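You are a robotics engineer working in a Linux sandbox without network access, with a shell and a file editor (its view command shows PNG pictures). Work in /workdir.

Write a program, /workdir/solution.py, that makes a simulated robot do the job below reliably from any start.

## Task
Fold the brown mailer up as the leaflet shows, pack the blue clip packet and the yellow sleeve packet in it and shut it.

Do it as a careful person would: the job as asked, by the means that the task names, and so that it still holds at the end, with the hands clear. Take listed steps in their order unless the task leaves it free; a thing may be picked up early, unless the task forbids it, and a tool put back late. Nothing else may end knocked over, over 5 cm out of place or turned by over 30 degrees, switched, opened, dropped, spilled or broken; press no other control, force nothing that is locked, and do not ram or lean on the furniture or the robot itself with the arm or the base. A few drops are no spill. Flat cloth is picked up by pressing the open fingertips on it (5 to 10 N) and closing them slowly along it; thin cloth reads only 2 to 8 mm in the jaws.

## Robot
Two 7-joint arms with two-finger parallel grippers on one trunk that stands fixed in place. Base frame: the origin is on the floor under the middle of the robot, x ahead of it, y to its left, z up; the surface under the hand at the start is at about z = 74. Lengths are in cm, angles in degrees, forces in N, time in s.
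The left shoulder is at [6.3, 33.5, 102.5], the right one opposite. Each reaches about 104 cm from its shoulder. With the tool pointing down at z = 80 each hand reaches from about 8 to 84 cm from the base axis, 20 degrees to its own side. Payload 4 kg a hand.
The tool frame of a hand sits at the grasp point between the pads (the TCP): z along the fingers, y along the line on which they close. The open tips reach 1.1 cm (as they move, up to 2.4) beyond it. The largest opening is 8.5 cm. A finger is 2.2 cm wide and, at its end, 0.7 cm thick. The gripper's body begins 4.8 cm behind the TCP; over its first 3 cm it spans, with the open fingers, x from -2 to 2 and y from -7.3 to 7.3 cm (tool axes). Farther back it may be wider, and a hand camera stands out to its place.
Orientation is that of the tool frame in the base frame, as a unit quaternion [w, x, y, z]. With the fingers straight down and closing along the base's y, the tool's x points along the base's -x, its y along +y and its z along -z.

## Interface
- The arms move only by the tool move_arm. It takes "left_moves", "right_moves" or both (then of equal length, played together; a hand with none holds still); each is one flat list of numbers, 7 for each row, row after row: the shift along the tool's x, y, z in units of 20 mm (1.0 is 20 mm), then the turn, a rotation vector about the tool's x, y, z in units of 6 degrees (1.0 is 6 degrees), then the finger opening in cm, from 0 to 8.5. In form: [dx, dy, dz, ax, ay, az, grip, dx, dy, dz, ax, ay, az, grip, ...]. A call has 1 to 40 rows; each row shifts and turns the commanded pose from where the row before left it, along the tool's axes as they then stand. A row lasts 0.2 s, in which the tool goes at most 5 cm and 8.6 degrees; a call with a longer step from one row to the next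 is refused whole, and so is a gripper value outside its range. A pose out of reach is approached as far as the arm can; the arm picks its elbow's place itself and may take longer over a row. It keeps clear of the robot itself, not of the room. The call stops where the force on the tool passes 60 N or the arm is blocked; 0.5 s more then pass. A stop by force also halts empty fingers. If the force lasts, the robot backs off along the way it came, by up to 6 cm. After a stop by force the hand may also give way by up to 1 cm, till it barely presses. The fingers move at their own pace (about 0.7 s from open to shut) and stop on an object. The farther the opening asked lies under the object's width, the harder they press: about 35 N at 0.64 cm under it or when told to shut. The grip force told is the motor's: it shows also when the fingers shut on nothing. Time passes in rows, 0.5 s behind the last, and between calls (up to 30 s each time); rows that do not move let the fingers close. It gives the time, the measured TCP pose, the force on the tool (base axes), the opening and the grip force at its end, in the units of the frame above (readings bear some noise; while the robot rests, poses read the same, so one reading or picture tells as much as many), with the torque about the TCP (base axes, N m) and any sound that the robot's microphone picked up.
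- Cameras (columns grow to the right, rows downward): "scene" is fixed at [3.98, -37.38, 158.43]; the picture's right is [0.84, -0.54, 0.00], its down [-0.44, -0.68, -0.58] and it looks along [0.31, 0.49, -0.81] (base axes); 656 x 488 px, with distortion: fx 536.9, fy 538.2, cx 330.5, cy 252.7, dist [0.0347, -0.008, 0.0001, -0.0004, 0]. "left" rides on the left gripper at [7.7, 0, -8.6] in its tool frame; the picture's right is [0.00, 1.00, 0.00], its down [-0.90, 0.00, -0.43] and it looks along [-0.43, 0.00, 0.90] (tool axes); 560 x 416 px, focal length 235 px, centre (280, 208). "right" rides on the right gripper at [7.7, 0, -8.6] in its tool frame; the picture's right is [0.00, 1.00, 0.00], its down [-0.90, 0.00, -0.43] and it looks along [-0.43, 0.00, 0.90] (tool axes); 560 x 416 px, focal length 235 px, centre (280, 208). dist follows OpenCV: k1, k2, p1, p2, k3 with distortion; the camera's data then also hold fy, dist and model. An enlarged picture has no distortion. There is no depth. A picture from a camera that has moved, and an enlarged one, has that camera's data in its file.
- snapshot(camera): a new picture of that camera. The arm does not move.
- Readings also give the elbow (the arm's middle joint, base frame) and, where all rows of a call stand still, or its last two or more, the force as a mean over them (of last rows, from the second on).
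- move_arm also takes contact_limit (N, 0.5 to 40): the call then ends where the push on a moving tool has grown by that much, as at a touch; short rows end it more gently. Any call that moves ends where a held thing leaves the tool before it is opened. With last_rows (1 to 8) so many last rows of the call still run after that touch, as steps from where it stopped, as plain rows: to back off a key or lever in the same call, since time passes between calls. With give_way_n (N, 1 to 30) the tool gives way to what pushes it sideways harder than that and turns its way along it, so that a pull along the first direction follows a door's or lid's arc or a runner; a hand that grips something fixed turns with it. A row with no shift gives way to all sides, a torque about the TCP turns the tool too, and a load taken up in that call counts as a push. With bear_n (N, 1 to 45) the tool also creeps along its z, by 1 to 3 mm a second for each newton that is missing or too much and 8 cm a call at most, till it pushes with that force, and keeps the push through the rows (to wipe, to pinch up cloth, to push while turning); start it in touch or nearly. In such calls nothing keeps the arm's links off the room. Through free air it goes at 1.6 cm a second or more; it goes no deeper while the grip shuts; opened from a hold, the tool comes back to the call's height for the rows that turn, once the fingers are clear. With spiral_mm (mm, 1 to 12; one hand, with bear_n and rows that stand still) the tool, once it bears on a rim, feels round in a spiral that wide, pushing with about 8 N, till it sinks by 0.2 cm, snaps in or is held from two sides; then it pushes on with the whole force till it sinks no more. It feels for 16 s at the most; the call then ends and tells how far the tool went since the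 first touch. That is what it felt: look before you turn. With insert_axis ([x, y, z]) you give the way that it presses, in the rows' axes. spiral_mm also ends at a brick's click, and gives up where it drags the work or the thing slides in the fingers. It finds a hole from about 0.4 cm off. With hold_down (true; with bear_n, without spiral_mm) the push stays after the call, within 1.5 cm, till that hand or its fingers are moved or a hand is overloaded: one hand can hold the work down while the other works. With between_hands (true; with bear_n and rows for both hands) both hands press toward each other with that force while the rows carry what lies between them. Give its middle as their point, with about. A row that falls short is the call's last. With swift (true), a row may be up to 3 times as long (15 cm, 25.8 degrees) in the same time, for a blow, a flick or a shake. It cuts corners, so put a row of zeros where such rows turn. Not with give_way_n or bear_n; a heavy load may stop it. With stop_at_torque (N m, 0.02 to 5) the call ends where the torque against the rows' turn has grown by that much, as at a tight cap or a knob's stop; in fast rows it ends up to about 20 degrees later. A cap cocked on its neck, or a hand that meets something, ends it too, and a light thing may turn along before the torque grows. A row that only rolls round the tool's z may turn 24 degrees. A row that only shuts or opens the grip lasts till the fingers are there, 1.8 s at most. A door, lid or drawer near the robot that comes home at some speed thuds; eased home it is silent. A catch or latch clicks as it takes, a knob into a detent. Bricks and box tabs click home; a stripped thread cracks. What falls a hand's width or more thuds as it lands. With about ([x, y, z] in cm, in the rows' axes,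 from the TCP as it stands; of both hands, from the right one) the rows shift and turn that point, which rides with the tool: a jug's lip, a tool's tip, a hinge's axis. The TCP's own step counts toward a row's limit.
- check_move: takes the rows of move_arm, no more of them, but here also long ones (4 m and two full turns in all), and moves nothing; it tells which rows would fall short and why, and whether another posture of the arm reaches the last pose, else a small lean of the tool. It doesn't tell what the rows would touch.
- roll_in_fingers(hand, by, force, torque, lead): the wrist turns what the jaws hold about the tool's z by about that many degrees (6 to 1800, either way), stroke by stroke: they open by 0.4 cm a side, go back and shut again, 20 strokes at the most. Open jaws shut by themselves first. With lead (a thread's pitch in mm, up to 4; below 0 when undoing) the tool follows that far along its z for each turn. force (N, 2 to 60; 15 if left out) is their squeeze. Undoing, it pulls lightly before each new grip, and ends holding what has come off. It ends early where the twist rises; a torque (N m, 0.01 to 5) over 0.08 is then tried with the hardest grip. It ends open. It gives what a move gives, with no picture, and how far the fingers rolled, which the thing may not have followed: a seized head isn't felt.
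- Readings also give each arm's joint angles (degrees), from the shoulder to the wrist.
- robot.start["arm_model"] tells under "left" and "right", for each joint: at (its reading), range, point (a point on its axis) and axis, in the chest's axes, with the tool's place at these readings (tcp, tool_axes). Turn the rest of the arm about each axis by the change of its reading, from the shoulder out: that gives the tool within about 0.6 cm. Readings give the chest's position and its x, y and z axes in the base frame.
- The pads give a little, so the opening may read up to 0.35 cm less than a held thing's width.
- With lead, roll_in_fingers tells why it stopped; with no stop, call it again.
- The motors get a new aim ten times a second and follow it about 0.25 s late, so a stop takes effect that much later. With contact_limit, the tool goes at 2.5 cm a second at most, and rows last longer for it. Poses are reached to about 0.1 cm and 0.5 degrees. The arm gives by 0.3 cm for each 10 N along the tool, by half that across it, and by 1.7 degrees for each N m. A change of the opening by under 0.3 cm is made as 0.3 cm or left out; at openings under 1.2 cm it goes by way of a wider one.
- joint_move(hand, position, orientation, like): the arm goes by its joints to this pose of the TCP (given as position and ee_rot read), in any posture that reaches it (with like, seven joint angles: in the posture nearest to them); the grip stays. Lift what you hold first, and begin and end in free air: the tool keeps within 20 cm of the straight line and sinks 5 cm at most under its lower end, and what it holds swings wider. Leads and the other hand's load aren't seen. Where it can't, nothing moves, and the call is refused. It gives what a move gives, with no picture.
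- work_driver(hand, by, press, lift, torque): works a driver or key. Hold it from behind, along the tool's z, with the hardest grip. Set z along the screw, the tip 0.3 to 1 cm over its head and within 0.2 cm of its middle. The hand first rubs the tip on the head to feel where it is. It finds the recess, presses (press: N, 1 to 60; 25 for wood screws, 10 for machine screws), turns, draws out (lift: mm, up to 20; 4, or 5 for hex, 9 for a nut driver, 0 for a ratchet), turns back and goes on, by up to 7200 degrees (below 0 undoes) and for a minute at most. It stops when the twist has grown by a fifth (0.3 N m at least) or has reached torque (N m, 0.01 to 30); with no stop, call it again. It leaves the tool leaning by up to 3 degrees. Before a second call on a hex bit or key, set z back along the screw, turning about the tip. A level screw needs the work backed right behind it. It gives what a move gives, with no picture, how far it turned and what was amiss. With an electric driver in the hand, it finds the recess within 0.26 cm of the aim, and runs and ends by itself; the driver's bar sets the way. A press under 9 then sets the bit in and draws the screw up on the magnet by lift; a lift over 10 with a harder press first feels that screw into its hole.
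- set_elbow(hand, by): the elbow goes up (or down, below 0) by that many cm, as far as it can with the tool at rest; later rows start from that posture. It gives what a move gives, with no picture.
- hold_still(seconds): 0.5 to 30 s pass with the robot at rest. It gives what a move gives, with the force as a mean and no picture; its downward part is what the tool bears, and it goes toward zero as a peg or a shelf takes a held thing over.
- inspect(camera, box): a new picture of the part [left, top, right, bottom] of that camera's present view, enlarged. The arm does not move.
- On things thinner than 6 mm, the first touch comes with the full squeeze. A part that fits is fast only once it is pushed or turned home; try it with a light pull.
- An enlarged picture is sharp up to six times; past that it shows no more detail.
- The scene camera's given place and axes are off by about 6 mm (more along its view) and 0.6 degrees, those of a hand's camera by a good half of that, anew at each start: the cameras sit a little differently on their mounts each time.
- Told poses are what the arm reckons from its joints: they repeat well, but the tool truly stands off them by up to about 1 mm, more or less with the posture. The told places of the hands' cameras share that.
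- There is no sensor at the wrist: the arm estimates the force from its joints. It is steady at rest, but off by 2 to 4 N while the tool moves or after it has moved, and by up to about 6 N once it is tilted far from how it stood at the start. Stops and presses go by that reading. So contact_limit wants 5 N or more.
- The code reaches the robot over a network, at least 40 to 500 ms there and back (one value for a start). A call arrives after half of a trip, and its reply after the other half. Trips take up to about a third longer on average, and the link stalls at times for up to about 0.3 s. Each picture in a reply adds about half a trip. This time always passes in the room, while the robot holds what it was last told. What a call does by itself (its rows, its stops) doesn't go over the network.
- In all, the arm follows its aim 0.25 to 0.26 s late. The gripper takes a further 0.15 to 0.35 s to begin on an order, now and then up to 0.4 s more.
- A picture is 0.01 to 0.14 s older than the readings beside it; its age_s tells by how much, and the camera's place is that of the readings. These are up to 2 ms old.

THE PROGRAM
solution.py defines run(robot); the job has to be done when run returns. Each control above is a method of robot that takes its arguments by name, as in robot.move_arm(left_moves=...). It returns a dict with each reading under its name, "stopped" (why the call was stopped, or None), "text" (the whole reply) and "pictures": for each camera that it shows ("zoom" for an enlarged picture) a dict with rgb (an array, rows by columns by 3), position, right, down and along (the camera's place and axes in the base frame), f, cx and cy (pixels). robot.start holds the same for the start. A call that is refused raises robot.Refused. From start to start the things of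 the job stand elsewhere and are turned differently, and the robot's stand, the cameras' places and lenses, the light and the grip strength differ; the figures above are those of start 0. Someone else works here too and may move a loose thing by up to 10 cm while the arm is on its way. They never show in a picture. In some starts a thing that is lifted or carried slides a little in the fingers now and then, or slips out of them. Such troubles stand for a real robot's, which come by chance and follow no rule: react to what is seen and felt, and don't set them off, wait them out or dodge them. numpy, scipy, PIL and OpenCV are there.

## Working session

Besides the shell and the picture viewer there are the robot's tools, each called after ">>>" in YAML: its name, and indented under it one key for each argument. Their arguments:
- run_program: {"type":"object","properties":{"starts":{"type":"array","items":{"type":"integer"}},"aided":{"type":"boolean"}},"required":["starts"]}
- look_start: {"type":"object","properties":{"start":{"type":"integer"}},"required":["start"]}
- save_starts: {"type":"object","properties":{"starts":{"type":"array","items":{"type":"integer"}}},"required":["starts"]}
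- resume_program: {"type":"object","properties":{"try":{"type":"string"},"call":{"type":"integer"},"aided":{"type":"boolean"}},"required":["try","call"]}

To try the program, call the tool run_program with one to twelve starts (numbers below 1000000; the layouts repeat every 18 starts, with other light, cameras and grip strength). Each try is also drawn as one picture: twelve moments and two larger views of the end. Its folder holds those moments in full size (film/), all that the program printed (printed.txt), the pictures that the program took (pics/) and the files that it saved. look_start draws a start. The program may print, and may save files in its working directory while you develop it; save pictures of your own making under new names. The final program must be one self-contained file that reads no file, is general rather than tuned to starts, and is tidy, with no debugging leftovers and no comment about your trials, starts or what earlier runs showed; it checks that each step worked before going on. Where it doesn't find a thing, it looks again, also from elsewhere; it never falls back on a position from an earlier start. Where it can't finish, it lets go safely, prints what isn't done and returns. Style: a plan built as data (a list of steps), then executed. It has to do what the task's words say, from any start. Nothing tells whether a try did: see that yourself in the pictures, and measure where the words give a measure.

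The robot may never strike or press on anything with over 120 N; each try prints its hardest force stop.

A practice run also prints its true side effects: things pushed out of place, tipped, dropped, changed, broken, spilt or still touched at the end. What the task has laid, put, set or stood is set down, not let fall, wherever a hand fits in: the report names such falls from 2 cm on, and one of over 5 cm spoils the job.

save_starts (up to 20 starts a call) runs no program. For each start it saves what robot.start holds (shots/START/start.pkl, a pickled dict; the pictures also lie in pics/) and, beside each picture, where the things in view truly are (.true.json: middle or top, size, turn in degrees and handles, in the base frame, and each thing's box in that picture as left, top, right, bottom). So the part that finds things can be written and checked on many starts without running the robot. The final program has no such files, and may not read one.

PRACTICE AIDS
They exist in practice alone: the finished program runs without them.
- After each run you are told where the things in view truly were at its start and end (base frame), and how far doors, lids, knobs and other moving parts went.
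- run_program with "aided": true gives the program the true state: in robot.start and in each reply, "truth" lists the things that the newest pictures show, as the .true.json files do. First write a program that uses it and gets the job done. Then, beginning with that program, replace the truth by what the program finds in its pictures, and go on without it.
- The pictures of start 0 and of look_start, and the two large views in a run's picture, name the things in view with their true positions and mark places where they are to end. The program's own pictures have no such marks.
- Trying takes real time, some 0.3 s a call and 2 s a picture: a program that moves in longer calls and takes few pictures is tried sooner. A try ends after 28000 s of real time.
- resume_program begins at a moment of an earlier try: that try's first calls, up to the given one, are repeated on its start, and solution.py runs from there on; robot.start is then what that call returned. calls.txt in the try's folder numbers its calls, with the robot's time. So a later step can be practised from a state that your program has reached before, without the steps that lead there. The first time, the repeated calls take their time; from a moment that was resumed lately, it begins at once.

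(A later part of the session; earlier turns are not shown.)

```bash
cd /workdir; cat src/1_geometry.py src/2_card.py src/3_hands.py
```

```text
"""Folds a flat mailer blank into a box, packs the two packets in it and shuts it.

Lengths are in cm, angles in degrees, forces in N. Work on the mailer is laid out in its own frame:
the origin is on the table under the middle of its base, u points to the lid, v to the left, z up.
"""
import re
from collections import namedtuple
from functools import cached_property, partial

import cv2
import numpy as np
from scipy.ndimage import map_coordinates
from scipy.optimize import least_squares
from scipy.spatial.transform import Rotation

X, Y, Z = np.eye(3)
TABLE = 74.0
SIDES = {'left': 1, 'right': -1}


class Mishap(Exception):
    """A step cannot go on as it was planned."""


# ---------------------------------------------------------------------------------------------------
# Geometry

def cos(angle):
    return np.cos(np.radians(angle))


def sin(angle):
    return np.sin(np.radians(angle))


def unit(vector):
    return np.asarray(vector, float) / np.linalg.norm(vector)


def wrapped(angle, period=360):
    return (angle + period / 2) % period - period / 2


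def rot(axis, angle):
    """The matrix of a turn about a unit axis."""
    x, y, z = axis
    cross = np.array([[0, -z, y], [z, 0, -x], [-y, x, 0]])
    return np.eye(3) + sin(angle) * cross + (1 - cos(angle)) * cross @ cross


def turn_between(first, second):
    """The rotation vector that takes one set of axes to another, in the axes of the first."""
    return np.degrees(Rotation.from_matrix(first.T @ second).as_rotvec())


def blend(first, second, share):
    return first @ Rotation.from_rotvec(np.radians(turn_between(first, second)) * share).as_matrix()


def lean(azimuth, tilt):
    """The direction that leans from the vertical toward an azimuth."""
    return np.array([sin(tilt) * cos(azimuth), sin(tilt) * sin(azimuth), cos(tilt)])


def slope(angle):
    """The direction that rises from u, seen from the mailer's right side."""
    return np.array([cos(angle), 0, sin(angle)])


def aim(to_wrist, to_camera):
    """Tool axes, from the direction of the wrist and the side that the camera is on."""
    z = -unit(to_wrist)
    x = unit(to_camera - z * (z @ to_camera))
    return np.column_stack([x, np.cross(z, x), z])


def overhang(grip):
    """How far the fingertips stand beyond the TCP at an opening."""
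    return np.sqrt(5.75 ** 2 - (grip / 2 - 0.57) ** 2) - 3.32


class Pose:
    """The point midway between the fingertips, the tool's axes and the opening."""

    def __init__(self, tip, axes, grip=0.0):
        self.tip, self.axes, self.grip = np.array(tip, float), axes, float(grip)

    @property
    def tcp(self):
        return self.tip - self.axes[:, 2] * overhang(self.grip)

    @property
    def wrist(self):
        return self.tcp - self.axes[:, 2] * 31

    def moved(self, u, v, z):
        return Pose(self.tip + [u, v, z], self.axes, self.grip)

    def raised(self, height):
        return self.moved(0, 0, height)

    def backed(self, distance):
        return self.moved(*(-distance * self.axes[:, 2]))

    def opened(self, grip):
        return Pose(self.tip, self.axes, grip)

    def toward(self, other, share):
        return Pose(self.tip + (other.tip - self.tip) * share, blend(self.axes, other.axes, share),
                    self.grip + (other.grip - self.grip) * share)


class Frame:
    """A place and heading on a level surface."""

    def __init__(self, x=0.0, y=0.0, yaw=0.0, z=TABLE):
        self.x, self.y, self.yaw, self.z = x, y, yaw, z

    @property
    def origin(self):
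        return np.array([self.x, self.y, self.z])

    @property
    def axes(self):
        return rot(Z, self.yaw)

    def to_base(self, points):
        return np.asarray(points) @ self.axes.T + self.origin

    def from_base(self, points):
        return (points - self.origin) @ self.axes

    def pose_to_base(self, pose):
        return Pose(self.to_base(pose.tip), self.axes @ pose.axes, pose.grip)

    def pose_from_base(self, pose):
        return Pose(self.from_base(pose.tip), self.axes.T @ pose.axes, pose.grip)

    def toward(self, other, share):
        return Frame(self.x + (other.x - self.x) * share, self.y + (other.y - self.y) * share,
                     self.yaw + (other.yaw - self.yaw) * share, self.z)

    def copy(self):
        return Frame(self.x, self.y, self.yaw, self.z)

    def distance(self, other):
        return np.hypot(self.x - other.x, self.y - other.y)


BASE = Frame(z=0.0)


# ---------------------------------------------------------------------------------------------------
# The things of the job

CARD = 0.28
Panel = namedtuple('Panel', 'parent hinge axis outline')
Box = namedtuple('Box', 'length width height')
PACKETS = {'blue': Box(8.2, 5.0, 1.7), 'yellow': Box(7.8, 4.6, 1.7)}
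BOARD = Box(15.0, 22.0, 1.4)


def blank_panels():
    """The panels of the flat blank, each after the one that it hangs on."""
    def across(half):
        return half + [(u, -v) for u, v in half[::-1]]

    def along(half):
        return half + [(-u, v) for u, v in half[::-1]]

    notch = [(-11.05 + 1.05 * cos(a), 1.05 * sin(a)) for a in (90, 60, 30, 5)]
    corner = [(23.95 + 2.3 * sin(a), 4.9 + 2.3 * cos(a)) for a in (0, 22, 45, 68, 90)]
    ear = [(5.46, 8.48), (5.46, 12.85), (5.85, 13.22), (9.2, 13.22), (10.65, 10.75), (10.85, 8.48)]
    wing = [(11.4, 7.7), (11.55, 8.6), (12, 9.6), (12.85, 10.6), (14, 11.6), (15.5, 12.62),
            (18.65, 12.62), (20.35, 7.7)]
    panels = {
        'base': Panel(None, None, None, across([(-5.16, 8.83), (5.16, 8.83)])),
        'front': Panel('base', (-5.16, 0), Y, across([(-5.16, 8.5), (-11.05, 8.5)] + notch)),
        'back': Panel('base', (5.16, 0), -Y, across([(5.16, 8.5), (11.06, 8.5)])),
        'lid': Panel('back', (11.06, 0), -Y, across([(11.06, 7.7), (21.02, 7.7)])),
        'flap': Panel('lid', (21.02, 0), -Y, across([(21.02, 7.2)] + corner)),
    }
    for side, sign in SIDES.items():
        for name, parent, outline in (
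                ('front ear', 'front', [(-u, v) for u, v in ear]),
                ('back ear', 'back', ear),
                ('wing', 'lid', wing),
                ('outer', 'base', along([(5.28, 8.83), (5.28, 14.74)])),
                ('top', f'{side} outer', along([(4.87, 14.74), (4.87, 15.41)])),
                ('inner', f'{side} top', along([(4.85, 15.41), (4.58, 21.12), (0.95, 21.12), (0.8, 21.42)]))):
            panels[f'{side} {name}'] = Panel(parent, (0, sign * outline[0][1]), sign * X,
                                             [(u, sign * v) for u, v in outline])
    return panels


PANELS = blank_panels()
CREASES = [name for name in PANELS if name != 'base']


def folded(angles):
    """Each panel's turn and shift from the flat blank, for the given angles of the creases."""
    places = {'base': (np.eye(3), np.zeros(3))}
    for name in CREASES:
        panel = PANELS[name]
        axes, shift = places[panel.parent]
        hinge = np.array([*panel.hinge, CARD / 2])
        fold = rot(panel.axis, angles.get(name, 0))
        places[name] = (axes @ fold, axes @ (hinge - fold @ hinge) + shift)
    return places


def outside(panel, angles, u, v):
    """Where a point of the blank's underside has gone, and the normal there."""
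    axes, shift = folded(angles)[panel]
    return axes @ [u, v, 0] + shift, -axes[:, 2]


class Mailer(Frame):
    """Where the mailer lies and how far each crease is folded."""

    def __init__(self, x=0.0, y=0.0, yaw=0.0, angles=()):
        super().__init__(x, y, yaw)
        self.angles = {**dict.fromkeys(CREASES, 0.0), **dict(angles)}

    def put_at(self, frame):
        self.x, self.y, self.yaw = frame.x, frame.y, frame.yaw

    def copy(self, changes=()):
        return Mailer(self.x, self.y, self.yaw, {**self.angles, **dict(changes)})

    def side_angles(self, side):
        return [self.angles[f'{side} {part}'] for part in ('outer', 'top', 'inner')]

    @property
    def lid_hinge(self):
        return np.array([5.16, 0, CARD / 2]) + 5.9 * slope(self.angles['back'])

    @property
    def lid_slope(self):
        return self.angles['back'] + self.angles['lid']


# ---------------------------------------------------------------------------------------------------
# The hands

OPEN = 8.5
FINGER_WIDTH, FINGER_END = 2.2, 0.7
CAMERA_PLACE = np.array([7.7, 0, -8.6])
SHOULDERS = {side: np.array([6.3, 33.5 * sign, 102.5]) for side, sign in SIDES.items()}
ELBOW_OUT = {'left': [-70, 32, -82, 110, 2, 60, -5], 'right': [-20, 38, -70, 94, 12, 50, 140]}


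class Slip(Mishap):
    """What was held has left the fingers."""


class Link:
    """Calls the robot and keeps its latest readings."""

    def __init__(self, robot):
        self.robot = robot
        self.readings = dict(robot.start)

    def call(self, control, **arguments):
        try:
            reply = getattr(self.robot, control)(**arguments)
        except self.robot.Refused as refusal:
            raise Mishap(f'{control} was refused: {refusal}') from refusal
        self.readings.update(reply)
        return reply


class Hand:
    """One arm. Poses are given in the mailer's frame unless another frame is named."""

    def __init__(self, link, name, mailer):
        self.link, self.name, self.sign, self.mailer = link, name, SIDES[name], mailer
        self.target = self.measured()

    def reading(self, what):
        return self.link.readings[f'{self.name}_{what}']

    def measured(self):
        w, x, y, z = self.reading('ee_rot')
        axes = Rotation.from_quat([x, y, z, w]).as_matrix()
        grip = np.clip(self.reading('grip_width'), 0, OPEN)
        return Pose(self.reading('position') + axes[:, 2] * overhang(grip), axes, grip)

    def settle(self):
        """Takes the measured pose as the one that the next rows start from."""
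        now, grip = self.measured(), self.target.grip
        self.target = Pose(now.tcp + now.axes[:, 2] * overhang(grip), now.axes, grip)

    @property
    def pose(self):
        return self.mailer.pose_from_base(self.target)

    def go(self, *poses, frame=None, step=4.2, turn=8.2, wait=0, carrying=False, **options):
        """Moves through poses in rows of at most `step` and `turn`. Tells whether it met a contact limit."""
        path = self._path([(frame or self.mailer).pose_to_base(pose) for pose in poses], step, turn)
        path += path[-1:] * wait
        while path:
            reply = self.link.call('move_arm', **{f'{self.name}_moves': self._rows(path[:40])}, **options)
            why = reply['stopped']
            if why and 'left the tool' in why:
                row = int(re.search(r'row (\d+)', why).group(1))
                self.target = path[row - 1]
                self.settle()
                if carrying:
                    raise Slip(f'the {self.name} hand lost what it held')
                path = self._path(path[row - 1:], step, turn)
                continue
            self.target, path = path[:40][-1], path[40:]
            short = np.linalg.norm(self.measured().tcp - self.target.tcp) > 2.5
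            if why or short or 'bear_n' in options:
                self.settle()
            if why and 'contact_limit' in options:
                return True
            if why or short and 'bear_n' not in options:
                raise Mishap(f'the {self.name} hand stopped: {why or "it fell short"}')
        return False

    def _path(self, poses, step, turn):
        path, last = [], self.target
        for pose in poses:
            need = max(np.linalg.norm(pose.tcp - last.tcp) / step, np.linalg.norm(pose.tip - last.tip) / step,
                       np.linalg.norm(turn_between(last.axes, pose.axes)) / turn,
                       abs(pose.grip - last.grip) / 2.2)
            count = max(1, int(np.ceil(need - 1e-6)))
            path += [last.toward(pose, (i + 1) / count) for i in range(count)]
            last = pose
        return path

    def _rows(self, path):
        rows, last = [], self.target
        for pose in path:
            rows += [*last.axes.T @ (pose.tcp - last.tcp) / 2, *turn_between(last.axes, pose.axes) / 6,
                     np.clip(pose.grip, 0, OPEN)]
            last = pose
        return [float(number) for number in rows]

    def press(self, direction, force, rows, **options):
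        self.go(self.pose, wait=rows, bear_n=force, insert_axis=list(self.pose.axes.T @ direction), **options)

    @property
    def elbow_swing(self):
        """How far the elbow has swung from above the arm toward its own side."""
        shoulder = SHOULDERS[self.name]
        arm, elbow = unit(self.measured().wrist - shoulder), self.reading('elbow') - shoulder
        up = unit(Z - arm * arm[2])
        return self.sign * np.degrees(np.arctan2(elbow @ np.cross(up, arm), elbow @ up))

    def swing_to(self, pose):
        """Goes to a pose of the base frame by the joints, with the elbow out to its own side."""
        x, y, z, w = Rotation.from_matrix(pose.axes).as_quat()
        self.link.call('joint_move', hand=self.name, position=list(pose.tcp), orientation=[w, x, y, z],
                       like=ELBOW_OUT[self.name])
        self.target = self.measured()


def placing(point, at, axes, grip=0.0):
    """The pose that has a point of the tool (counted from the fingertips) at a place."""
    return Pose(at - axes @ point, axes, grip)


def touching(point, normal, axes, grip=0.0, finger=0):
    """The pose that has the shut fingertips, or the tip of one finger (+1 or -1), on a face."""
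    span = finger * (grip / 2 + np.array([0, FINGER_END])) if finger else (-FINGER_END, FINGER_END)
    corners = np.array([(x * FINGER_WIDTH / 2, y, 0) for x in (-1, 1) for y in span])
    middle = corners.mean(0)
    clearance = (-(corners - middle) @ axes.T @ normal).max()
    return placing(middle, point + normal * clearance, axes, grip)


def viewpoint(eye, target, to_camera):
    """The pose whose camera, at `eye`, has the target in the part of its view that the fingers leave clear."""
    axes = aim(np.subtract(eye, target), to_camera) @ rot(Y, 10)
    return Pose(eye + axes @ (overhang(OPEN) * Z - CAMERA_PLACE), axes, OPEN)


def strain(side, wrist, margin=0.0):
    """How far places of a wrist lie outside the room in which its arm works well."""
    reach = np.linalg.norm(wrist - SHOULDERS[side], axis=-1)
    other = SHOULDERS['left' if side == 'right' else 'right']
    apart = np.linalg.norm((wrist - other)[..., :2], axis=-1)
    return sum(np.maximum(0, excess + margin)
               for excess in (29 - reach, reach - 68, 21 - apart, 5 - wrist[..., 0]))
```

```bash
cd /workdir; cat src/5_place.py src/6_job.py src/8_plan.py
```

```text
# ---------------------------------------------------------------------------------------------------
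# Where on the table to work

Room = namedtuple('Room', 'footprint depth wrists later', defaults=((),))


def rim(outlines):
    """Points along closed outlines, a few cm apart."""
    points = []
    for outline in outlines:
        for first, second in zip(outline, outline[1:] + outline[:1]):
            count = int(np.hypot(*np.subtract(second, first)) / 2.5) + 1
            points += list(np.linspace(first, second, count, endpoint=False))
    return np.column_stack([points, np.zeros(len(points))])


def rectangle(u, v):
    return [(u, v), (-u, v), (-u, -v), (u, -v)]


def on_both_sides(wrists):
    return {side: np.array(wrists) * [1, sign, 1] for side, sign in SIDES.items()}


NEAREST_WORK = 21.5
FLAT = rim([panel.outline for panel in PANELS.values()])

# For each stage: the table that it covers, its extent along u, the far places of the wrists, and the later
# stages that the same place should suit if it can.
ROOM_FOR_LID = Room(rim([rectangle(7, 12)]), (-8.0, 18.0), {
    'left': np.array([(13, 40, 18), (0, 18, 38)]),
    'right': np.array([(13, -40, 18), (0, -2, 48), (0, 0, 42)])})
ROOM_FOR_SIDES = Room(rim([rectangle(5.3, 24)]), (-8.0, 17.0), on_both_sides(
    [(-13.5, 39, 19), (13.5, 39, 19), (0, 8, 40), (0, 42, 28)]), [ROOM_FOR_LID])
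ROOM_FOR_BACK = Room(rim([rectangle(5.3, 21.5)]), (-8.0, 21.0), {
    'left': np.array([(26, 41, 20), (24, 32, 24), (19, 14, 35)]),
    'right': np.array([(-10, 0, 33)])}, [ROOM_FOR_SIDES, ROOM_FOR_LID])
ROOM_FOR_FRONT = Room(FLAT, (-11.0, 26.3), {
    'left': np.array([(6, 0, 33), (16, 0, 32)]),
    'right': np.array([(-10, 0, 33), (-24, 0, 32), (-12, 0, 42)])})


class Site:
    """The free table: the strip between its edge and the leaflet that the flat blank took up, less the board."""

    def __init__(self):
        self.near, self.far = np.inf, -np.inf
        self.board = None

    def include(self, blank):
        x = blank.to_base(FLAT)[:, 0]
        self.near, self.far = min(self.near, x.min()), max(self.far, x.max())

    def gap_to_board(self, points):
        beyond = np.abs(self.board.from_base(points)[:, :2]) - [BOARD.length / 2, BOARD.width / 2]
        return (np.linalg.norm(np.maximum(beyond, 0), axis=1) + np.minimum(beyond.max(1), 0)).min()

    def hindrance(self, room, frame, margin=0.0):
        """By how many cm in all the room falls short if the mailer lies at this place."""
        front, back = frame.to_base([(u, 0, 0) for u in room.depth])[:, 0]
        total = 3 * max(0, 0.5 + margin - self.gap_to_board(frame.to_base(room.footprint)))
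        total += 2 * max(0, self.near + margin / 4 - front) + 2 * max(0, back - self.far + margin / 4)
        total += 6 * max(0, NEAREST_WORK + margin / 3 - front)
        for side, wrists in room.wrists.items():
            wrists = frame.to_base(wrists)
            total += strain(side, wrists, margin).max() + max(0, wrists[:, 0].max() + margin - self.far - 2)
        return total

    def best_place(self, room, now):
        def cost(frame):
            return (self.hindrance(room, frame, margin=2.0) + 0.02 * frame.distance(now) + 0.03 * abs(frame.yaw - 6)
                    + 0.2 * sum(self.hindrance(later, frame, margin=1.0) for later in room.later))

        places = [Frame(x, y, yaw) for x in np.arange(max(self.near, NEAREST_WORK) + 8, self.far - 14, 1.0)
                  for y in np.arange(6, 32, 2.0) for yaw in range(-6, 27, 4)]
        return min(places, key=cost)

    def suits(self, room, now):
        here = self.hindrance(room, now)
        return here < 0.5 or here < self.hindrance(room, self.best_place(room, now)) + 1.5

    def route(self, room, now, goal):
        """Places on the way to the goal, bowed to the left as far as it takes to pass the board."""
        shares = np.linspace(0, 1, 9)[1:]
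        ends = min(self.gap_to_board(frame.to_base(room.footprint)) for frame in (now, goal))
        for bow in range(8):
            route = [now.toward(goal, share) for share in shares]
            for frame, share in zip(route, shares):
                frame.y += bow * sin(180 * share)
            if min(self.gap_to_board(frame.to_base(room.footprint)) for frame in route) > min(ends, 1) - 0.3:
                break
        return route


# ---------------------------------------------------------------------------------------------------
# The job's state, and the moves that several steps share

MAILER_SPOTS = [(40, 18), (52, 12), (34, 8)]
PACKET_SPOTS = [(45, -20), (62, -18), (32, -28), (48, 0)]


class Job:
    def __init__(self, robot):
        self.link = Link(robot)
        self.mailer = Mailer()
        self.hands = {side: Hand(self.link, side, self.mailer) for side in SIDES}
        self.left, self.right = self.hands['left'], self.hands['right']
        self.site = Site()
        self.eyes = Eyes(self.link, self.hands, self.mailer, self.site)
        self.packets = {}
        self.achieved = set()

    def other(self, hand):
        return self.right if hand is self.left else self.left

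    def lookout(self, hand):
        """The pose in the base frame, above and beside the mailer, from which a hand's camera watches it."""
        frame = Frame(self.mailer.x, self.mailer.y, np.clip(self.mailer.yaw, -5, 15))
        poses = [frame.pose_to_base(viewpoint((5 * hand.sign - 1 + du, (23 + dv) * hand.sign, 34), (3, 0, 5),
                                              hand.sign * X))
                 for du, dv in ((0, 0), (-5, 0), (5, 0), (-10, 0), (-10, 4))]
        return min(poses, key=lambda pose: strain(hand.name, pose.wrist))

    def rest(self, *hands):
        for hand in hands:
            hand.go(self.lookout(hand), frame=BASE, wait=1)
            hand.settle()
            if not 20 < hand.elbow_swing < 70:
                hand.swing_to(self.lookout(hand))

    def draw_back(self, hand):
        hand.settle()
        if hand.pose.tip[2] < 22:
            if hand.reading('grip_width') > 0.15:
                hand.go(hand.pose.opened(min(OPEN, hand.reading('grip_width') + 1.5)), wait=2)
            clear = hand.pose.backed(10)
            hand.go(clear, clear.raised(max(0, 22 - clear.tip[2])), step=2)
            hand.settle()
        self.rest(hand)

    def withdraw(self):
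        """Lets go and takes both hands back the way they point, the one that bears less first."""
        for hand in sorted(self.hands.values(), key=lambda hand: hand.reading('force')[2]):
            for _ in range(3):
                try:
                    self.draw_back(hand)
                    break
                except Mishap as mishap:
                    print(f'While drawing back: {mishap}')

    def find_mailer(self):
        """Searches with the fixed camera, then with the hands' cameras, and leaves the hands watching."""
        def go_to_lookouts():
            for hand in self.hands.values():
                hand.swing_to(self.lookout(hand))
            self.rest(self.left, self.right)

        if not self.eyes.search(['scene']):
            for x, y in MAILER_SPOTS:
                self.mailer.put_at(Frame(x, y))
                go_to_lookouts()
                if self.eyes.search(SIDES) or self.eyes.search(['scene']):
                    break
            else:
                raise Mishap('the mailer is nowhere to be seen')
        go_to_lookouts()

    def look(self, expected):
        def seen():
            return self.eyes.track(expected) if 'cameras' in self.achieved else self.eyes.calibrate()

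        if not seen():
            self.find_mailer()
            if not seen():
                raise Mishap('the folds of the mailer cannot be made out')

    def confirm(self, hand):
        if not self.eyes.check(hand.name):
            raise Mishap('the mailer is not where it was')

    def survey(self, likely):
        """Views from the right hand: first of the likely places, then all over its side of the table."""
        for x, y in [(frame.x, frame.y) for frame in likely] + PACKET_SPOTS:
            eye = np.array([np.clip(x - 8, 28, 58), np.clip(y - 3, -40, self.mailer.y), TABLE + 32])
            self.right.go(viewpoint(eye, (x, y, TABLE), -X), frame=BASE, wait=1)
            yield self.eyes.view('right')

    def support(self, place):
        """The height of what a packet at this place lies on."""
        if np.all(abs(self.mailer.from_base(place)[:2]) < [5.2, 8.2]):
            return TABLE + CARD
        on_board = self.site.board is None or self.site.gap_to_board(place[None]) < 0
        return TABLE + BOARD.height * on_board


def bear_on(hand, u, v, axes, force, grip=OPEN, swerve=0.0, height=9.0, check=lambda: None):
    """Presses a flat panel to the table and keeps it pressed. `swerve` keeps the way down clear of a wall."""
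    pose = touching(np.array([u, v, CARD + 0.3]), Z, axes).opened(grip)
    hand.go(pose.moved(swerve, 0, height), step=4.2 if height > 5 else 1.2)
    check()
    hand.go(pose.moved(swerve, 0, 0.3), pose, step=4.2 if height > 5 else 1.2)
    hand.press(-Z, force, 2, hold_down=True)
    check()


def pin(job, hand, *where, **how):
    bear_on(hand, *where, **how, check=partial(job.confirm, job.other(hand)))


def unpin(job, hand, swerve=0.0):
    hand.go(hand.pose.raised(2.2), wait=1)
    hand.settle()
    hand.go(hand.pose.moved(swerve, 0, 0), hand.pose.moved(swerve, 0, 11))
    job.rest(hand)


def pry(hand, edge, outward, lead, axes, grip, rise, depth, end, yaw=8, tilt=45, dig=0.35):
    """Gets a fingertip under the free edge of a flat panel.

    One finger runs into the edge and lifts it by friction; the hand then swings the other one under it.
    `lead` is +1 if the first finger is the left one, seen from the panel. `end` is how far in and how
    high the tips finish.
    """
    along = np.cross(Z, outward) * lead
    half = grip / 2 + FINGER_END
    first = np.array([-np.sign(axes[:, 0] @ outward) * FINGER_WIDTH / 2, np.sign(axes[:, 1] @ along) * half, 0])
    second = first * [1, -1, 1]
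    roll = np.degrees(np.arcsin((rise - 0.15) / (2 * half)))

    def turned(swing, rolled, leaned):
        return rot(np.cross(Z, outward), leaned) @ rot(Z, swing * lead) @ rot(outward, rolled * lead) @ axes

    def by_first(inward, height, rolled):
        return placing(first, edge - outward * inward + Z * height + along * half, turned(yaw, rolled, 0), grip)

    def by_second(inward, height, rolled, leaned, swing=-yaw):
        return placing(second, edge - outward * inward + Z * height - along * half * cos(roll),
                       turned(swing, rolled, leaned), grip)

    hand.go(by_first(-0.9, 6, 0), by_first(-0.9, 1.5, 0), wait=1)
    hand.settle()
    hand.go(by_first(-0.9, 0.4, 0), by_first(-0.7, -dig, 0), step=1)
    hand.go(by_first(depth, -dig, 0), by_first(depth, -dig, 0), by_first(depth, rise * 0.4, roll * 0.4),
            by_first(depth + 0.1, rise, roll), step=0.6, turn=5)
    hand.go(by_second(depth + 0.1, 0.15, roll, 0), turn=5)
    hand.go(by_second(depth + 0.3, 0.85, roll / 2, tilt / 3), by_second(depth * 0.6 + 0.9, 1.45, 0, tilt * 2 / 3),
            step=0.6, turn=4)
    hand.go(by_second(*end, 0, tilt, 0), step=0.8, turn=5)


# ---------------------------------------------------------------------------------------------------
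# The plan

# `expected` holds the angles that a step should leave creases at. Its `needs` are seen to before each of its tries.
Step = namedtuple('Step', 'name act done expected needs tries', defaults=({}, (), 3))


def achieved(what):
    return lambda job: what in job.achieved


def packed(colour):
    def done(job):
        places = job.eyes.in_tray(colour)
        return (colour in job.achieved and places is not None
                and np.mean((places[:, 0] < -4.8) | (abs(places[:, 1]) > 6.6)) < 0.02)

    return done


def locked(side):
    def done(job):
        outer, top, inner = job.mailer.side_angles(side)
        return abs(outer - 90) < 5 and abs(outer + top + inner - 269) < 11

    return done


def folding(name, act, folds, along={}, needs=()):
    """A step that is done once its creases are seen within their (lowest, usual, highest) angles.

    `along` gives the usual angles of other creases that it moves.
    """
    def done(job):
        return all(low <= job.mailer.angles[crease] <= high for crease, (low, _, high) in folds.items())

    return Step(name, act, done, {**along, **{crease: usual for crease, (_, usual, _) in folds.items()}}, needs)


def ears(angle, sides=SIDES, walls=('front', 'back')):
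    return {f'{side} {wall} ear': angle for side in sides for wall in walls}


def placing_for(what, room, act=move_mailer, tries=3):
    return Step(f'make room for {what}', partial(act, room=room), lambda job: job.site.suits(room, job.mailer),
                tries=tries)


def build_plan():
    room_for_sides = placing_for('the sides', ROOM_FOR_SIDES)
    room_for_lid = placing_for('the lid', ROOM_FOR_LID)
    walls_upright = folding('set the walls upright', right_walls, {'front': (84, 88, 96), 'back': (84, 88, 96)})
    ears_in = {side: folding(f'fold the {side} ears in', partial(fold_ears, side=side), ears((EAR_IN, 96, 125), [side]),
                             {'front': 77, 'back': 78}, [room_for_sides]) for side in SIDES}
    sides_in = [Step(f'roll the {side} side in', partial(roll_side, side=side), locked(side),
                     {f'{side} outer': 90, f'{side} top': 93, f'{side} inner': 86, **ears(90, [side])},
                     [room_for_sides, ears_in[side], *needs])
                for side, needs in (('right', [walls_upright]), ('left', []))]
    wings_up = {side: folding(f'fold the {side} wing', partial(fold_wing, side=side), {f'{side} wing': (90, 101, 125)},
                              {'lid': -38}, [room_for_lid]) for side in SIDES}
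    flap_up = folding('fold the flap', fold_flap, {'flap': (40, 53, 80)}, {'lid': -38}, [room_for_lid])
    lid_ready = [wings_up['left'], flap_up, wings_up['right']]
    wings = {f'{side} wing': 101 for side in SIDES}
    return [
        Step('find the blank', find_blank, achieved('blank')),
        Step('find the packets', find_board, achieved('board')),
        placing_for('the front wall', ROOM_FOR_FRONT, slide_blank, tries=6),
        Step('adjust the cameras', calibrate, achieved('cameras')),
        folding('raise the front wall', raise_front, {'front': (72, 86, 100), 'back': (25, 38, 100)},
                ears(-30, walls=['front']), [placing_for('the front wall', ROOM_FOR_FRONT, slide_blank)]),
        folding('raise the back wall', raise_back, {'back': (76, 87, 100)}, {'lid': -36, **ears(-39, walls=['back'])},
                [placing_for('the back wall', ROOM_FOR_BACK)]),
        *ears_in.values(),
        *sides_in,
        *lid_ready,
        *(Step(f'pack the {colour} packet', partial(pack, colour=colour), packed(colour), {**wings, 'flap': 53},
               [room_for_lid], tries=5) for colour in PACKETS),
        folding('shut the lid', shut, {'lid': (85, 91, 110)}, {**wings, 'flap': 88}, [room_for_lid, *lid_ready]),
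    ]


def carry_out(job, step):
    """Does a step until the cameras show it done. Tells whether they do."""
    for _ in range(step.tries):
        if step.done(job):
            return True
        for need in step.needs:
            carry_out(job, need)
        try:
            step.act(job)
        except Mishap as mishap:
            print(f'Could not {step.name} this time: {mishap}')
            job.withdraw()
        job.look(step.expected)
    return step.done(job)


def run(robot):
    job, plan = Job(robot), build_plan()
    for index, step in enumerate(plan):
        try:
            done = carry_out(job, step)
        except Mishap as mishap:
            print(f'Could not {step.name}: {mishap}')
            done = False
        if not done:
            job.withdraw()
            print('Not done: ' + '; '.join(left.name for left in plan[index:]))
            return
    print('The mailer is folded, packed and shut.')
```

```bash
cd /workdir; sed -n 1,260p src/7_steps.py
```

```text
# ---------------------------------------------------------------------------------------------------
# The steps

def find_blank(job):
    job.find_mailer()
    job.look({})
    job.site.include(job.mailer)
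    job.achieved.add('blank')


def find_board(job):
    def packets_in(view):
        places = {colour: packet_in(view, colour, job.support) for colour in PACKETS}
        return {colour: place for colour, place in places.items() if place}

    for view in job.survey(packets_in(job.eyes.view('scene')).values()):
        seen = packets_in(view)
        job.packets.update(seen)
        for packet in seen.values():
            job.site.board = job.site.board or board_in(view, packet, job.mailer)
        if job.site.board and len(job.packets) == len(PACKETS):
            job.achieved.add('board')
            break
    job.rest(job.right)


def slide_blank(job, room):
    """Drags the flat blank by two fingertips. They slip a little, so the hand goes and turns farther."""
    hand, mailer = job.right, job.mailer
    job.site.include(mailer)
    route = job.site.route(room, mailer, job.site.best_place(room, mailer))
    pose = Pose((0, -17.8, CARD), aim(Z, Y), 6.8)
    hand.go(pose.raised(7))
    job.confirm(job.left)
    hand.go(pose.raised(0.3))
    hand.press(-Z, 12, 2)
    job.confirm(job.left)
    held, lag = hand.pose, np.clip(0.7 * (route[-1].yaw - mailer.yaw), -30, 30)
    path = [frame.pose_to_base(Pose(held.tip, rot(Z, lag * (i + 1) / len(route)) @ pose.axes, pose.grip))
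            for i, frame in enumerate(route)]
    hand.go(*path, path[-1].moved(*0.8 * unit(path[-1].tip - path[-2].tip)), frame=BASE, step=1.2, turn=4, bear_n=12)
    mailer.put_at(route[-1])
    hand.go(hand.pose.raised(8))
    job.rest(hand, job.left)


def calibrate(job):
    """Shows each camera the flat blank from several sides, which tells how it sits on its hand."""
    views = []
    for hand, tour in ((job.left, [((7, 14, 32), Y)]), (job.left, [((9, 4, 33), -Y)]),
                       (job.right, [((3, -6, 32), Y), ((8, -14, 32), X), ((3, -10, 32), Y)])):
        try:
            for eye, to_camera in tour:
                hand.go(viewpoint(np.array(eye, float), (7, 0, 0), to_camera), wait=1)
                views.append(job.eyes.view_of_mailer(hand.name))
        except Mishap as mishap:
            print(f'A view is left out: {mishap}')
        job.rest(hand)
    if job.eyes.calibrate(views):
        job.achieved.add('cameras')


def raise_front(job):
    """A crease springs back by nearly half, so the wall is folded almost flat onto the base.

    The lid has no edge to be lifted by. With the back wall pinned, the front edge therefore first takes the
    base up, which leaves the lid standing off the table once the base is flat again.
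    """
    hand, holder, mailer = job.right, job.left, job.mailer
    tilt = next((t for t in (45, 40, 35, 30)
                 if not strain('right', mailer.to_base([-8.5, 0, 2.6] + 33.4 * lean(180, t)))), 28)

    def behind(angle):
        axes = aim(lean(180, min(tilt, np.interp(angle, (90, 150), (42, 28)))), -X)
        return touching(*outside('front', {'front': angle}, -10, 0), axes).opened(6)

    def under_base(angle):
        point = 5.16 * X + 14.2 * slope(180 - angle)
        return touching(point, slope(270 - angle), aim(lean(180, tilt), -X)).opened(6)

    def get_behind():
        hand.go(aside)
        if mailer.angles['front'] < 40:
            pry(hand, np.array([-11.05, 0, 0]), -X, -1, aim(Z, -X), 6, 1.1, 1.3, (2.6, 2.6), tilt=tilt)
        else:
            hand.go(behind(35).raised(10), behind(35))

    aside = Pose((-13, -16, 16), aim(lean(-120, 15), -X), 6)
    on_base = (2.9, 0, aim(lean(0, 5), X), 33)
    if mailer.angles['back'] < 25:
        pin(job, holder, 8.3, 0, aim(lean(0, 14), X), 30)
        get_behind()
        hand.go(*map(under_base, range(15, 95, 11)), step=2, wait=3)
        hand.go(*map(under_base, range(80, 10, -15)), behind(35), step=2.5)
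        holder.go(holder.pose.raised(4.5))
        holder.settle()
        bear_on(holder, *on_base, height=4.5)
    else:
        pin(job, holder, *on_base)
        get_behind()
    hand.go(*map(behind, (60, 75, 90, 105, 120, 135, 145, 155)), step=1.5)
    hand.press(slope(-70), 26, 14)
    hand.go(*map(behind, (150, 140, 120, 100, 80, 70)), behind(70).moved(-4, 0, 8), step=1.5)
    hand.settle()
    hand.go(aside)
    job.rest(hand)
    unpin(job, holder)


def raise_back(job):
    """Gets under the lid from the side, walks down to the back wall and folds that almost flat."""
    hand, mailer = job.left, job.mailer
    low, middle, high = aim([0.41, 0.8, 0.45], slope(140)), aim([0.45, 0.65, 0.62], Z), aim([0.42, 0.35, 0.83], X)

    def behind(back, lid, u, v):
        axes = (blend(low, middle, np.clip((back - 60) / 20, 0, 1)) if back < 80
                else blend(middle, high, min(1, (back - 80) / 25)))
        return touching(*outside('lid' if u > 11.06 else 'back', {'back': back, 'lid': lid}, u, v), axes)

    pin(job, job.right, -2.3, 0, aim(lean(180, 14), -X), 35, swerve=1.2)
    under = behind(min(50, mailer.angles['back'] - 12), min(0, mailer.angles['lid'] + 10), 15.5, 5.8)
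    hand.go(under.moved(2, 11, 12), under.moved(2, 11, 1), under)
    hand.go(behind(60, 6, 15.5, 5.8), behind(80, 5, 15, 5.2), behind(95, 0, 14.5, 4.2), behind(105, -3, 12.5, 3.2),
            step=2)
    hand.go(*[behind(angle, 0, 9.4, v) for angle, v in ((110, 3), (120, 2), (135, 1), (150, 1))], step=1.5)
    hand.press(slope(-110), 34, 28)
    last = behind(110, 0, 9.4, 1)
    hand.go(behind(140, 0, 9.4, 1), behind(120, 0, 9.4, 1), last.moved(4, 0, 5), last.moved(8, 5, 13),
            last.moved(8, 17, 14), step=1.5)
    hand.settle()
    job.rest(hand)
    unpin(job, job.right, swerve=1.2)


def move_mailer(job, room):
    """Slides the mailer along by its front wall."""
    hand, mailer = job.right, job.mailer
    route = job.site.route(room, mailer, job.site.best_place(room, mailer))
    pose = Pose((-5.16 - 3.5 * cos(mailer.angles['front']), -3, 2.6), aim(Z, Y), 4.5)
    hand.go(pose.raised(9))
    job.confirm(job.left)
    hand.go(pose, pose.opened(0), wait=2)
    job.confirm(job.left)
    hand.go(*[frame.pose_to_base(pose.opened(0)) for frame in route], frame=BASE, step=1.5, turn=3, wait=1)
    mailer.put_at(route[-1])
    hand.go(pose, pose, pose, pose.raised(9))
    job.rest(hand, job.left)


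EAR_IN = 80


def fold_ear(job, hand, end):
    """Folds the ear at the front (-1) or back (+1) flat against its wall."""
    side = hand.sign

    def axes_at(angle):
        return aim(lean(side * (90 + end * np.interp(angle, (0, 90, 165), (-5, 0, 15))), 58), Z)

    def behind(angle):
        along = np.array([-end * sin(angle), side * cos(angle), 0])
        normal = np.array([end * cos(angle), side * sin(angle), 0])
        return touching(np.array([end * 5.16, side * 8.48, 1.6]) + 3.6 * along + normal * CARD / 2, normal,
                        axes_at(angle))

    beside = Pose((end * 11, side * 10.6, 1.7), axes_at(0))
    hand.go(beside.moved(0, side * 7, 6), beside.moved(0, side * 5, 1.5), beside)
    hand.go(*map(behind, (*range(0, 172, 15), 172)), step=1.2, wait=2)
    job.link.call('hold_still', seconds=5)
    hand.go(*map(behind, (150, 130, 110, 90, 75)), behind(75).moved(0, side * 6, 5), step=1.5)


def pin_side(job, hand):
    pin(job, hand, 0, hand.sign * 15.5, aim(Z, hand.sign * X), 30)


def fold_ears(job, side):
    hand = job.hands[side]
    pin_side(job, job.other(hand))
    hand.go(Pose((0, hand.sign * 20, 12), aim(lean(hand.sign * 90, 58), Z)))
    for end, wall in ((1, 'back'), (-1, 'front')):
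        if job.mailer.angles[f'{side} {wall} ear'] < EAR_IN:
            fold_ear(job, hand, end)
    job.rest(hand)
    unpin(job, job.other(hand))


def right_walls(job):
    """Pushes a wall that leans outward against its stop, so that it springs back to the top of its range."""
    hand = job.left
    pin(job, job.right, -0.5, 0, aim(lean(180, 4), -X), 26)
    hand.go(Pose((0, 20, 12), aim(lean(90, 58), Z)))
    for end in (-1, 1):
        axes = aim(lean(90 - end * 5, 64), Z)

        def behind(angle, v):
            return touching(np.array([end * (5.3 + 3.2 * cos(angle)), v, 3.2]), end * X, axes)

        hand.go(behind(45, 17).raised(6), behind(45, 11).raised(0.5), behind(45, 6.8))
        hand.go(behind(97, 6.8), step=0.5, wait=2)
        hand.go(behind(50, 6.8), behind(50, 11).raised(0.5), behind(50, 17).raised(7), step=2)
    job.rest(hand)
    unpin(job, job.right)


def roll_side(job, side):
    """Raises an outer wall, rolls the inner wall over the ears and presses its tab into the slot."""
    hand = job.hands[side]
    holder, sign = job.other(hand), hand.sign

    def on_inner(outer, top, both, depth):
        angles = {f'{side} outer': outer, f'{side} top': top, f'{side} inner': both - top}
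        return outside(f'{side} inner', angles, 0, sign * (15.41 + depth))

    def astride(tilt):
        return rot(Y, -8 if sign > 0 else 0) @ aim(lean(sign * 90, tilt), sign * X)

    def over(top, both, depth, tilt, grip=None):
        """One finger is on the inner wall; the other one keeps the outer wall upright."""
        point, normal = on_inner(90, top, both, depth)
        return touching(point, normal, astride(tilt), grip or (9.0 - sign * point[1]) / cos(tilt), finger=1)

    pin(job, holder, 0, -sign * 4.5, aim(lean(-sign * 90, 10), lean(90 - 20 * (sign > 0), 90)), 35, grip=0)
    outer, top, inner = job.mailer.side_angles(side)
    if top + inner > 55:
        pushing = [touching(*outside(f'{side} outer', {f'{side} outer': angle}, 0, sign * 13.3), astride(45), OPEN,
                            finger=-1) for angle in (max(30, outer - 12), 60, 75, 90)]
        hand.go(pushing[0].backed(9), pushing[0])
        hand.go(*pushing[1:], over(55, 90, 3.9, 20, 5.2), step=1)
    else:
        lifting = aim(lean(sign * 90, 45), Y)
        path = [touching(*on_inner(angle, 8, 15, 3.9), lifting).opened(5 if angle < 60 else 0)
                for angle in (25, 40, 55, 70, 85)]
        hand.go(Pose((0, sign * 23, 12), aim(Z, Y), 5))
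        if outer + top + inner < 35:
            pry(hand, np.array([0, sign * 21.12, 0]), sign * Y, sign, aim(Z, Y), 5, 1.1, 1.4, (2.4, 2.6), tilt=40)
        else:
            hand.go(path[0].backed(8), path[0].moved(0, sign * 2, -1))
        hand.go(*path, touching(*on_inner(90, 10, 20, 3.9), astride(45)), step=2)
        hand.go(over(24, 40, 3.9, 38, 2.5), over(40, 65, 3.9, 28, 5.2), over(55, 90, 3.9, 20, 5.2), step=1.5)
    for stage in ((65, 110, 3.7, 16), (80, 118, 2.2, 16), (94, 122, 1.0, 16), (92, 140, 1.8, 12),
                  (90, 148, 3.3, 5), (90, 152, 5, 0), (88, 162, 5, 0), (78, 170, 5, 0), (70, 178, 5, 0)):
        hand.go(over(*stage), step=0.5, wait=1)
    squeeze = hand.pose
    for _ in range(3):
        hand.go(squeeze.opened(0.6), wait=3)
        home = hand.reading('grip_width') < 1.2
        hand.go(squeeze.opened(1.3), wait=3)
        if home:
            break
    hand.go(squeeze.opened(3), wait=3)
    on_top = Pose((0, sign * 8.4, 6.5), astride(0))
    hand.go(squeeze.opened(3).raised(7), on_top.raised(2), wait=2)
    hand.settle()
    hand.go(on_top)
    hand.press(-Z, 30, 5)
    hand.go(hand.pose.raised(5), hand.pose.moved(0, sign * 10, 9))
    hand.settle()
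```

```bash
cd /workdir; sed -n 260,540p src/7_steps.py
```

```text
    hand.settle()
    job.rest(hand)
    unpin(job, holder)


def grasp_right_wall(job):
    pose = Pose((-1.55, -8.5, 2.8), aim(lean(180, 10), -X), 4.5)
    job.right.go(pose.backed(9.5))
    job.confirm(job.left)
    job.right.go(pose)
    job.right.go(pose.opened(0), wait=2)
    job.confirm(job.left)


def release_right_wall(job):
    pose = job.right.pose.opened(4.5)
    job.right.go(pose, pose, pose, pose.backed(9))
    job.rest(job.right)


def pin_left_wall(job):
    """Bears on the top of the left wall, which keeps the hand clear of the lid."""
    pose = placing(-X * FINGER_WIDTH / 2, np.array([0, 8.45, 6.35]), aim(lean(90, 16), Y), 7)
    job.left.go(pose.moved(0, 2, 7), pose.raised(1.5), wait=1)
    job.left.settle()
    job.confirm(job.right)
    job.left.go(pose.raised(0.2))
    job.left.press(-Z, 35, 2, hold_down=True)
    job.confirm(job.right)


def fold_wing(job, side):
    """One finger sweeps the wing round; both then squeeze it against the lid."""
    hand, mailer = job.hands[side], job.mailer
    sign = hand.sign
    if side == 'left':
        grasp_right_wall(job)
    else:
        pin_left_wall(job)
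    hinge, rest = mailer.lid_hinge, mailer.lid_slope

    def jaws(swing, out, front, rear):
        """`front` and `rear` are how far the fingers stand before the lid, which has swung along."""
        lid = rest + swing
        grip = max(0, front - FINGER_END - rear)
        tip = hinge + 3.6 * slope(lid) + (front - FINGER_END - grip / 2) * slope(lid + 90) + sign * (7.7 + out) * Y
        return Pose(tip, aim(sign * Y * cos(16) + slope(lid) * sin(16), slope(lid)), grip)

    behind = jaws(0, 3, -1.3, 0)
    hand.go(Pose((6, sign * 22, 15), aim(lean(sign * 90, 60), slope(rest))), behind.backed(6), behind, wait=1)
    hand.settle()
    hand.go(*[jaws(swing, 3.3 * cos(wing) + 0.4 * sin(wing), 3.3 * sin(wing) - 0.14, -1.8 - swing * 0.06)
              for wing, swing in ((0, 0), (15, 8), (30, 14), (45, 18), (60, 18), (75, 14))],
            jaws(8, 0.3, 3.4, -2.2), jaws(0, -1.4, 3.4, -1.5), jaws(0, -3.1, 3.2, -1), jaws(0, -3.2, 1.5, -0.15),
            step=0.6, turn=3, wait=2)
    job.link.call('hold_still', seconds=6)
    hand.go(jaws(0, -3.1, 3.2, -1), jaws(0, -1.4, 4.2, -1.5), jaws(0, 0.3, 4.4, -1.5), jaws(0, 2.8, 4.4, -1.5),
            jaws(0, 9, 4.4, -1.5).raised(3), step=1)
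    job.rest(hand)
    if side == 'left':
        release_right_wall(job)
    else:
        unpin(job, job.left)


def fold_flap(job):
    """Pinches the flap from the side and rolls the wrist."""
    hand, mailer = job.right, job.mailer
    pin_left_wall(job)
    hinge, lid, now = mailer.lid_hinge, mailer.lid_slope, mailer.angles['flap']

    def on_flap(angle, out, grip):
        along = slope(lid + angle)
        return Pose(hinge + 9.96 * slope(lid) + 3 * along - out * Y, aim(along * sin(14) - Y * cos(14), along), grip)

    hand.go(Pose((6, -22, 20), aim(lean(-90, 60), slope(lid)), 4), on_flap(now, 15, 4), on_flap(now, 4.2, 4), wait=1)
    hand.settle()
    hand.go(on_flap(now, 4.2, 0), wait=2)
    hand.go(*[on_flap(angle, 4.2, 0) for angle in (30, 60, 85, 106) if angle > now], wait=2)
    hand.go(on_flap(85, 4.2, 0), on_flap(62, 4.2, 0))
    hand.go(*[on_flap(62, 4.2, 3.5)] * 3, on_flap(62, 16, 3.5))
    job.rest(hand)
    unpin(job, job.left)


SLOTS = {'blue': 3.2, 'yellow': -3.2}
TIPS_ABOVE_SUPPORT = 0.35


def seek_packet(job, colour, likely):
    for view in job.survey([likely]):
        packet = packet_in(view, colour, job.support)
        if packet:
            return packet
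    raise Mishap(f'the {colour} packet is nowhere to be seen')


def nudge(hand, colour, packet, goal):
    """Slides a packet to a goal by two fingertips on its top."""
    on_top = Pose((0, 0, PACKETS[colour].height), aim(Z, X), 2)
    hand.go(on_top.raised(5.5), frame=packet)
    hand.go(on_top.raised(0.3), frame=packet, step=2, contact_limit=10)
    hand.press(-Z, 8, 2)
    hand.go(goal.pose_to_base(packet.pose_from_base(hand.target)), frame=BASE, step=0.6, turn=4, bear_n=8)
    hand.go(hand.pose.raised(6))


def crowding(job, view, colour):
    """How far a packet has to go sideways before the fingers fit on both sides of it."""
    packet, size = job.packets[colour], PACKETS[colour]
    others = [(view.on_level(coloured(view, other), packet.z + size.height), 2.1) for other in PACKETS if other != colour]
    others.append((job.mailer.to_base(rim([rectangle(5.3, 8.9)])), 5.0))
    if packet.z == TABLE:
        others.append((job.site.board.to_base(rim([rectangle(BOARD.length / 2, BOARD.width / 2)])), 2.1))
    shifts = [0.0]
    for points, room in others:
        shifts += [-np.sign(v) * max(0, size.width / 2 + room - abs(v)) for u, v, _ in packet.from_base(points)
                   if abs(u) < 2.2]
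    return max(shifts, key=abs)


def grasp_packet(job, colour):
    """Takes a packet across its width, once a look from just above has shown that it lies there, and free."""
    hand, size = job.right, PACKETS[colour]
    grasp = Pose((0, 0, TIPS_ABOVE_SUPPORT), aim(Z, X), size.width + 2.6)
    for _ in range(8):
        before = job.packets[colour]
        before.yaw = 150 + wrapped(before.yaw - 150, 180)
        hand.go(grasp.raised(7), frame=before, wait=1)
        hand.settle()
        view = job.eyes.view('right')
        packet = job.packets[colour] = packet_in(view, colour, job.support) or seek_packet(job, colour, before)
        packet.yaw = before.yaw + wrapped(packet.yaw - before.yaw, 180)
        if packet.distance(before) < 1.5 and abs(packet.yaw - before.yaw) < 8:
            shift = crowding(job, view, colour)
            if not shift:
                break
            goal = job.packets[colour] = Frame(*packet.to_base([0, shift + np.sign(shift), 0])[:2], packet.yaw, packet.z)
            nudge(hand, colour, packet, goal)
    else:
        raise Mishap(f'the {colour} packet cannot be got at')
    if hand.go(grasp.raised(3), grasp.raised(0.3), frame=packet, step=2, contact_limit=10):
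        raise Mishap(f'something is in the way of the {colour} packet')
    held = grasp.opened(size.width - 0.6)
    hand.go(grasp, held, frame=packet, wait=4)
    if abs(hand.reading('grip_width') - size.width) > 0.5:
        raise Mishap(f'the {colour} packet is not in the fingers')
    return packet.pose_to_base(held)


def set_down(hand, pose):
    """Lowers a held packet to where it should meet its support, and lets go if it does meet it there."""
    hand.go(pose.backed(0.9), step=1.5, contact_limit=10, carrying=True)
    if hand.pose.tip[2] > pose.tip[2] + 1.4:
        raise Mishap('the packet met something on its way down')
    hand.go(pose.raised(-0.8), step=0.4, contact_limit=6, carrying=True)
    loose = hand.pose.opened(hand.reading('grip_width') + 1.0)
    hand.go(loose, wait=3)
    hand.go(loose.backed(3), loose.backed(9))


def holding(u, v, height, grip, roll=0):
    """The pose that holds a packet lengthwise in the mailer with its underside at a height."""
    return Pose((u, v, height + TIPS_ABOVE_SUPPORT), rot(X, roll) @ aim(Z, -X), grip)


def carry_in(job, colour):
    """Brings a packet in over the right wall and sets it in its half of the tray, the hand leaning off the wall."""
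    hand, mailer = job.right, job.mailer
    taken, v = grasp_packet(job, colour), SLOTS[colour]
    beside = holding(-2.2, -14, 7.6, taken.grip)
    hand.go(hand.pose.raised(2.6), step=1.5, carrying=True)
    way_back = []
    try:
        hand.go(beside.moved(0, -1, -3.6), beside, step=2.5, carrying=True)
        job.confirm(job.left)
        way_back.append(beside)
        hand.go(beside.moved(0, 10, 0), holding(0, 0, 7.6, taken.grip), step=2.5, carrying=True)
        way_back.append(beside.moved(0, 10, 0))
        slide = slide_of(job.eyes.view('right'), colour, hand.measured().tip - TIPS_ABOVE_SUPPORT * Z, mailer.axes)
        if slide is None or np.any(abs(slide) > [2.3, 1.8, 18]):
            raise Mishap(f'the {colour} packet has shifted in the fingers')
        job.confirm(job.left)
        down = holding(0.15 - slide[0], v, CARD + 0.5, taken.grip, 11 * np.sign(v))
        way_back.append(down.backed(7))
        hand.go(down.backed(7), carrying=True)
        set_down(hand, down)
    except Slip:
        job.packets[colour] = Frame(*hand.target.tip[:2], job.packets[colour].yaw)
        raise
    except Mishap:
        taken = mailer.pose_from_base(taken)
        hand.go(*way_back[::-1], taken.raised(5), step=2.5, carrying=True)
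        set_down(hand, taken)
        raise


def arrange(job, colour):
    """Slides a packet that lies amiss in the tray to a place where it is clear of the wings and the flap."""
    hand, mailer = job.right, job.mailer
    hand.go(holding(-1, 0, 16, OPEN), holding(0, 0, 8, OPEN), wait=1)
    packet = packet_in(job.eyes.view('right'), colour, job.support)
    if packet is None:
        raise Mishap(f'the {colour} packet cannot be made out in the tray')
    packet.yaw = mailer.yaw + 180 + wrapped(packet.yaw - mailer.yaw, 180)
    v = mailer.from_base(packet.origin)[1]
    slot = SLOTS[colour] if not job.achieved & set(PACKETS) else np.clip(v, -3.2, 3.2)
    nudge(hand, colour, packet, Frame(*mailer.to_base([0.15, slot, 0])[:2], mailer.yaw + 180, packet.z))


def pack(job, colour):
    job.achieved.discard(colour)
    if job.eyes.in_tray(colour) is None:
        carry_in(job, colour)
    else:
        arrange(job, colour)
    job.achieved.add(colour)
    job.rest(job.right)


def shut(job):
    """Swings the lid over by its flap, tucks the flap in behind the front wall and presses the lid home."""
    hand, mailer = job.right, job.mailer
    pin_left_wall(job)
    hinge = mailer.lid_hinge - 0.5 * Y

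    def axes_at(angle, aside):
        return aim(slope(angle) * cos(aside) - Y * sin(aside), Y)

    def on_flap(lid, flap):
        normal = slope(lid + flap - 90)
        return hinge + 9.96 * slope(lid) + 3.25 * slope(lid + flap) + normal * CARD / 2, normal

    def pushing(lid, flap, aside):
        return touching(*on_flap(lid, flap), axes_at(100, aside), 4.6, finger=-1)

    def spanning(lid, flap, tool):
        """One fingertip bends the flap while the other one rests on the lid."""
        point, normal = on_flap(lid, flap)[0], slope(lid - 90)
        grip = (0.2 - (point - hinge) @ normal) / (slope(tool - 90) @ normal)
        return placing(-Y * grip / 2, point, axes_at(tool, 3), grip)

    def on_lid(lid, along, tool, grip):
        return placing(Y * grip / 2, hinge + along * slope(lid) + 0.2 * slope(lid - 90), axes_at(tool, 3), grip)

    def tuck(lid, flap):
        behind = pushing(lid, flap, 20).moved(*1.5 * on_flap(lid, flap)[1])
        way = [Pose((5, -12, 26), behind.axes, behind.grip), behind.raised(5), behind]
        hand.go(*way, wait=1)
        hand.settle()
        swing = [pushing(*stage) for stage in ((60, 62, 20), (80, 70, 18), (100, 72, 15), (118, 74, 10), (130, 82, 5))
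                 if stage[0] > lid]
        hand.go(*swing, step=1, turn=5)
        way += swing
        for stage in ((133, 100, 101), (133, 121, 104), (142, 120, 108), (150, 117, 112), (157, 112, 113)):
            hand.go(spanning(*stage), step=0.7, turn=4)
            if hand.reading('force')[2] > 17:
                hand.go(*way[::-1], step=1.5, turn=5)
                raise Mishap('the lid has caught on a wall')
            way.append(spanning(*stage))
        hand.go(on_lid(158, 5.8, 108, 6), step=1, turn=5)
        hand.go(on_lid(163, 6.2, 97, 8), step=1, turn=5)

    if mailer.lid_slope < 160:
        tuck(mailer.lid_slope, mailer.angles['flap'])
    else:
        hand.go(on_lid(172, 6.5, 90, OPEN).raised(8))
    hand.go(on_lid(172, 6.5, 90, OPEN), step=1, turn=5)
    hand.go(on_lid(184, 6.5, 86, OPEN), step=1, turn=5)
    job.link.call('hold_still', seconds=10)
    hand.go(hand.pose.raised(1), step=0.5)
    hand.go(hand.pose.raised(7), hand.pose.moved(0, -14, 11))
    job.rest(hand)
    unpin(job, job.left)
```

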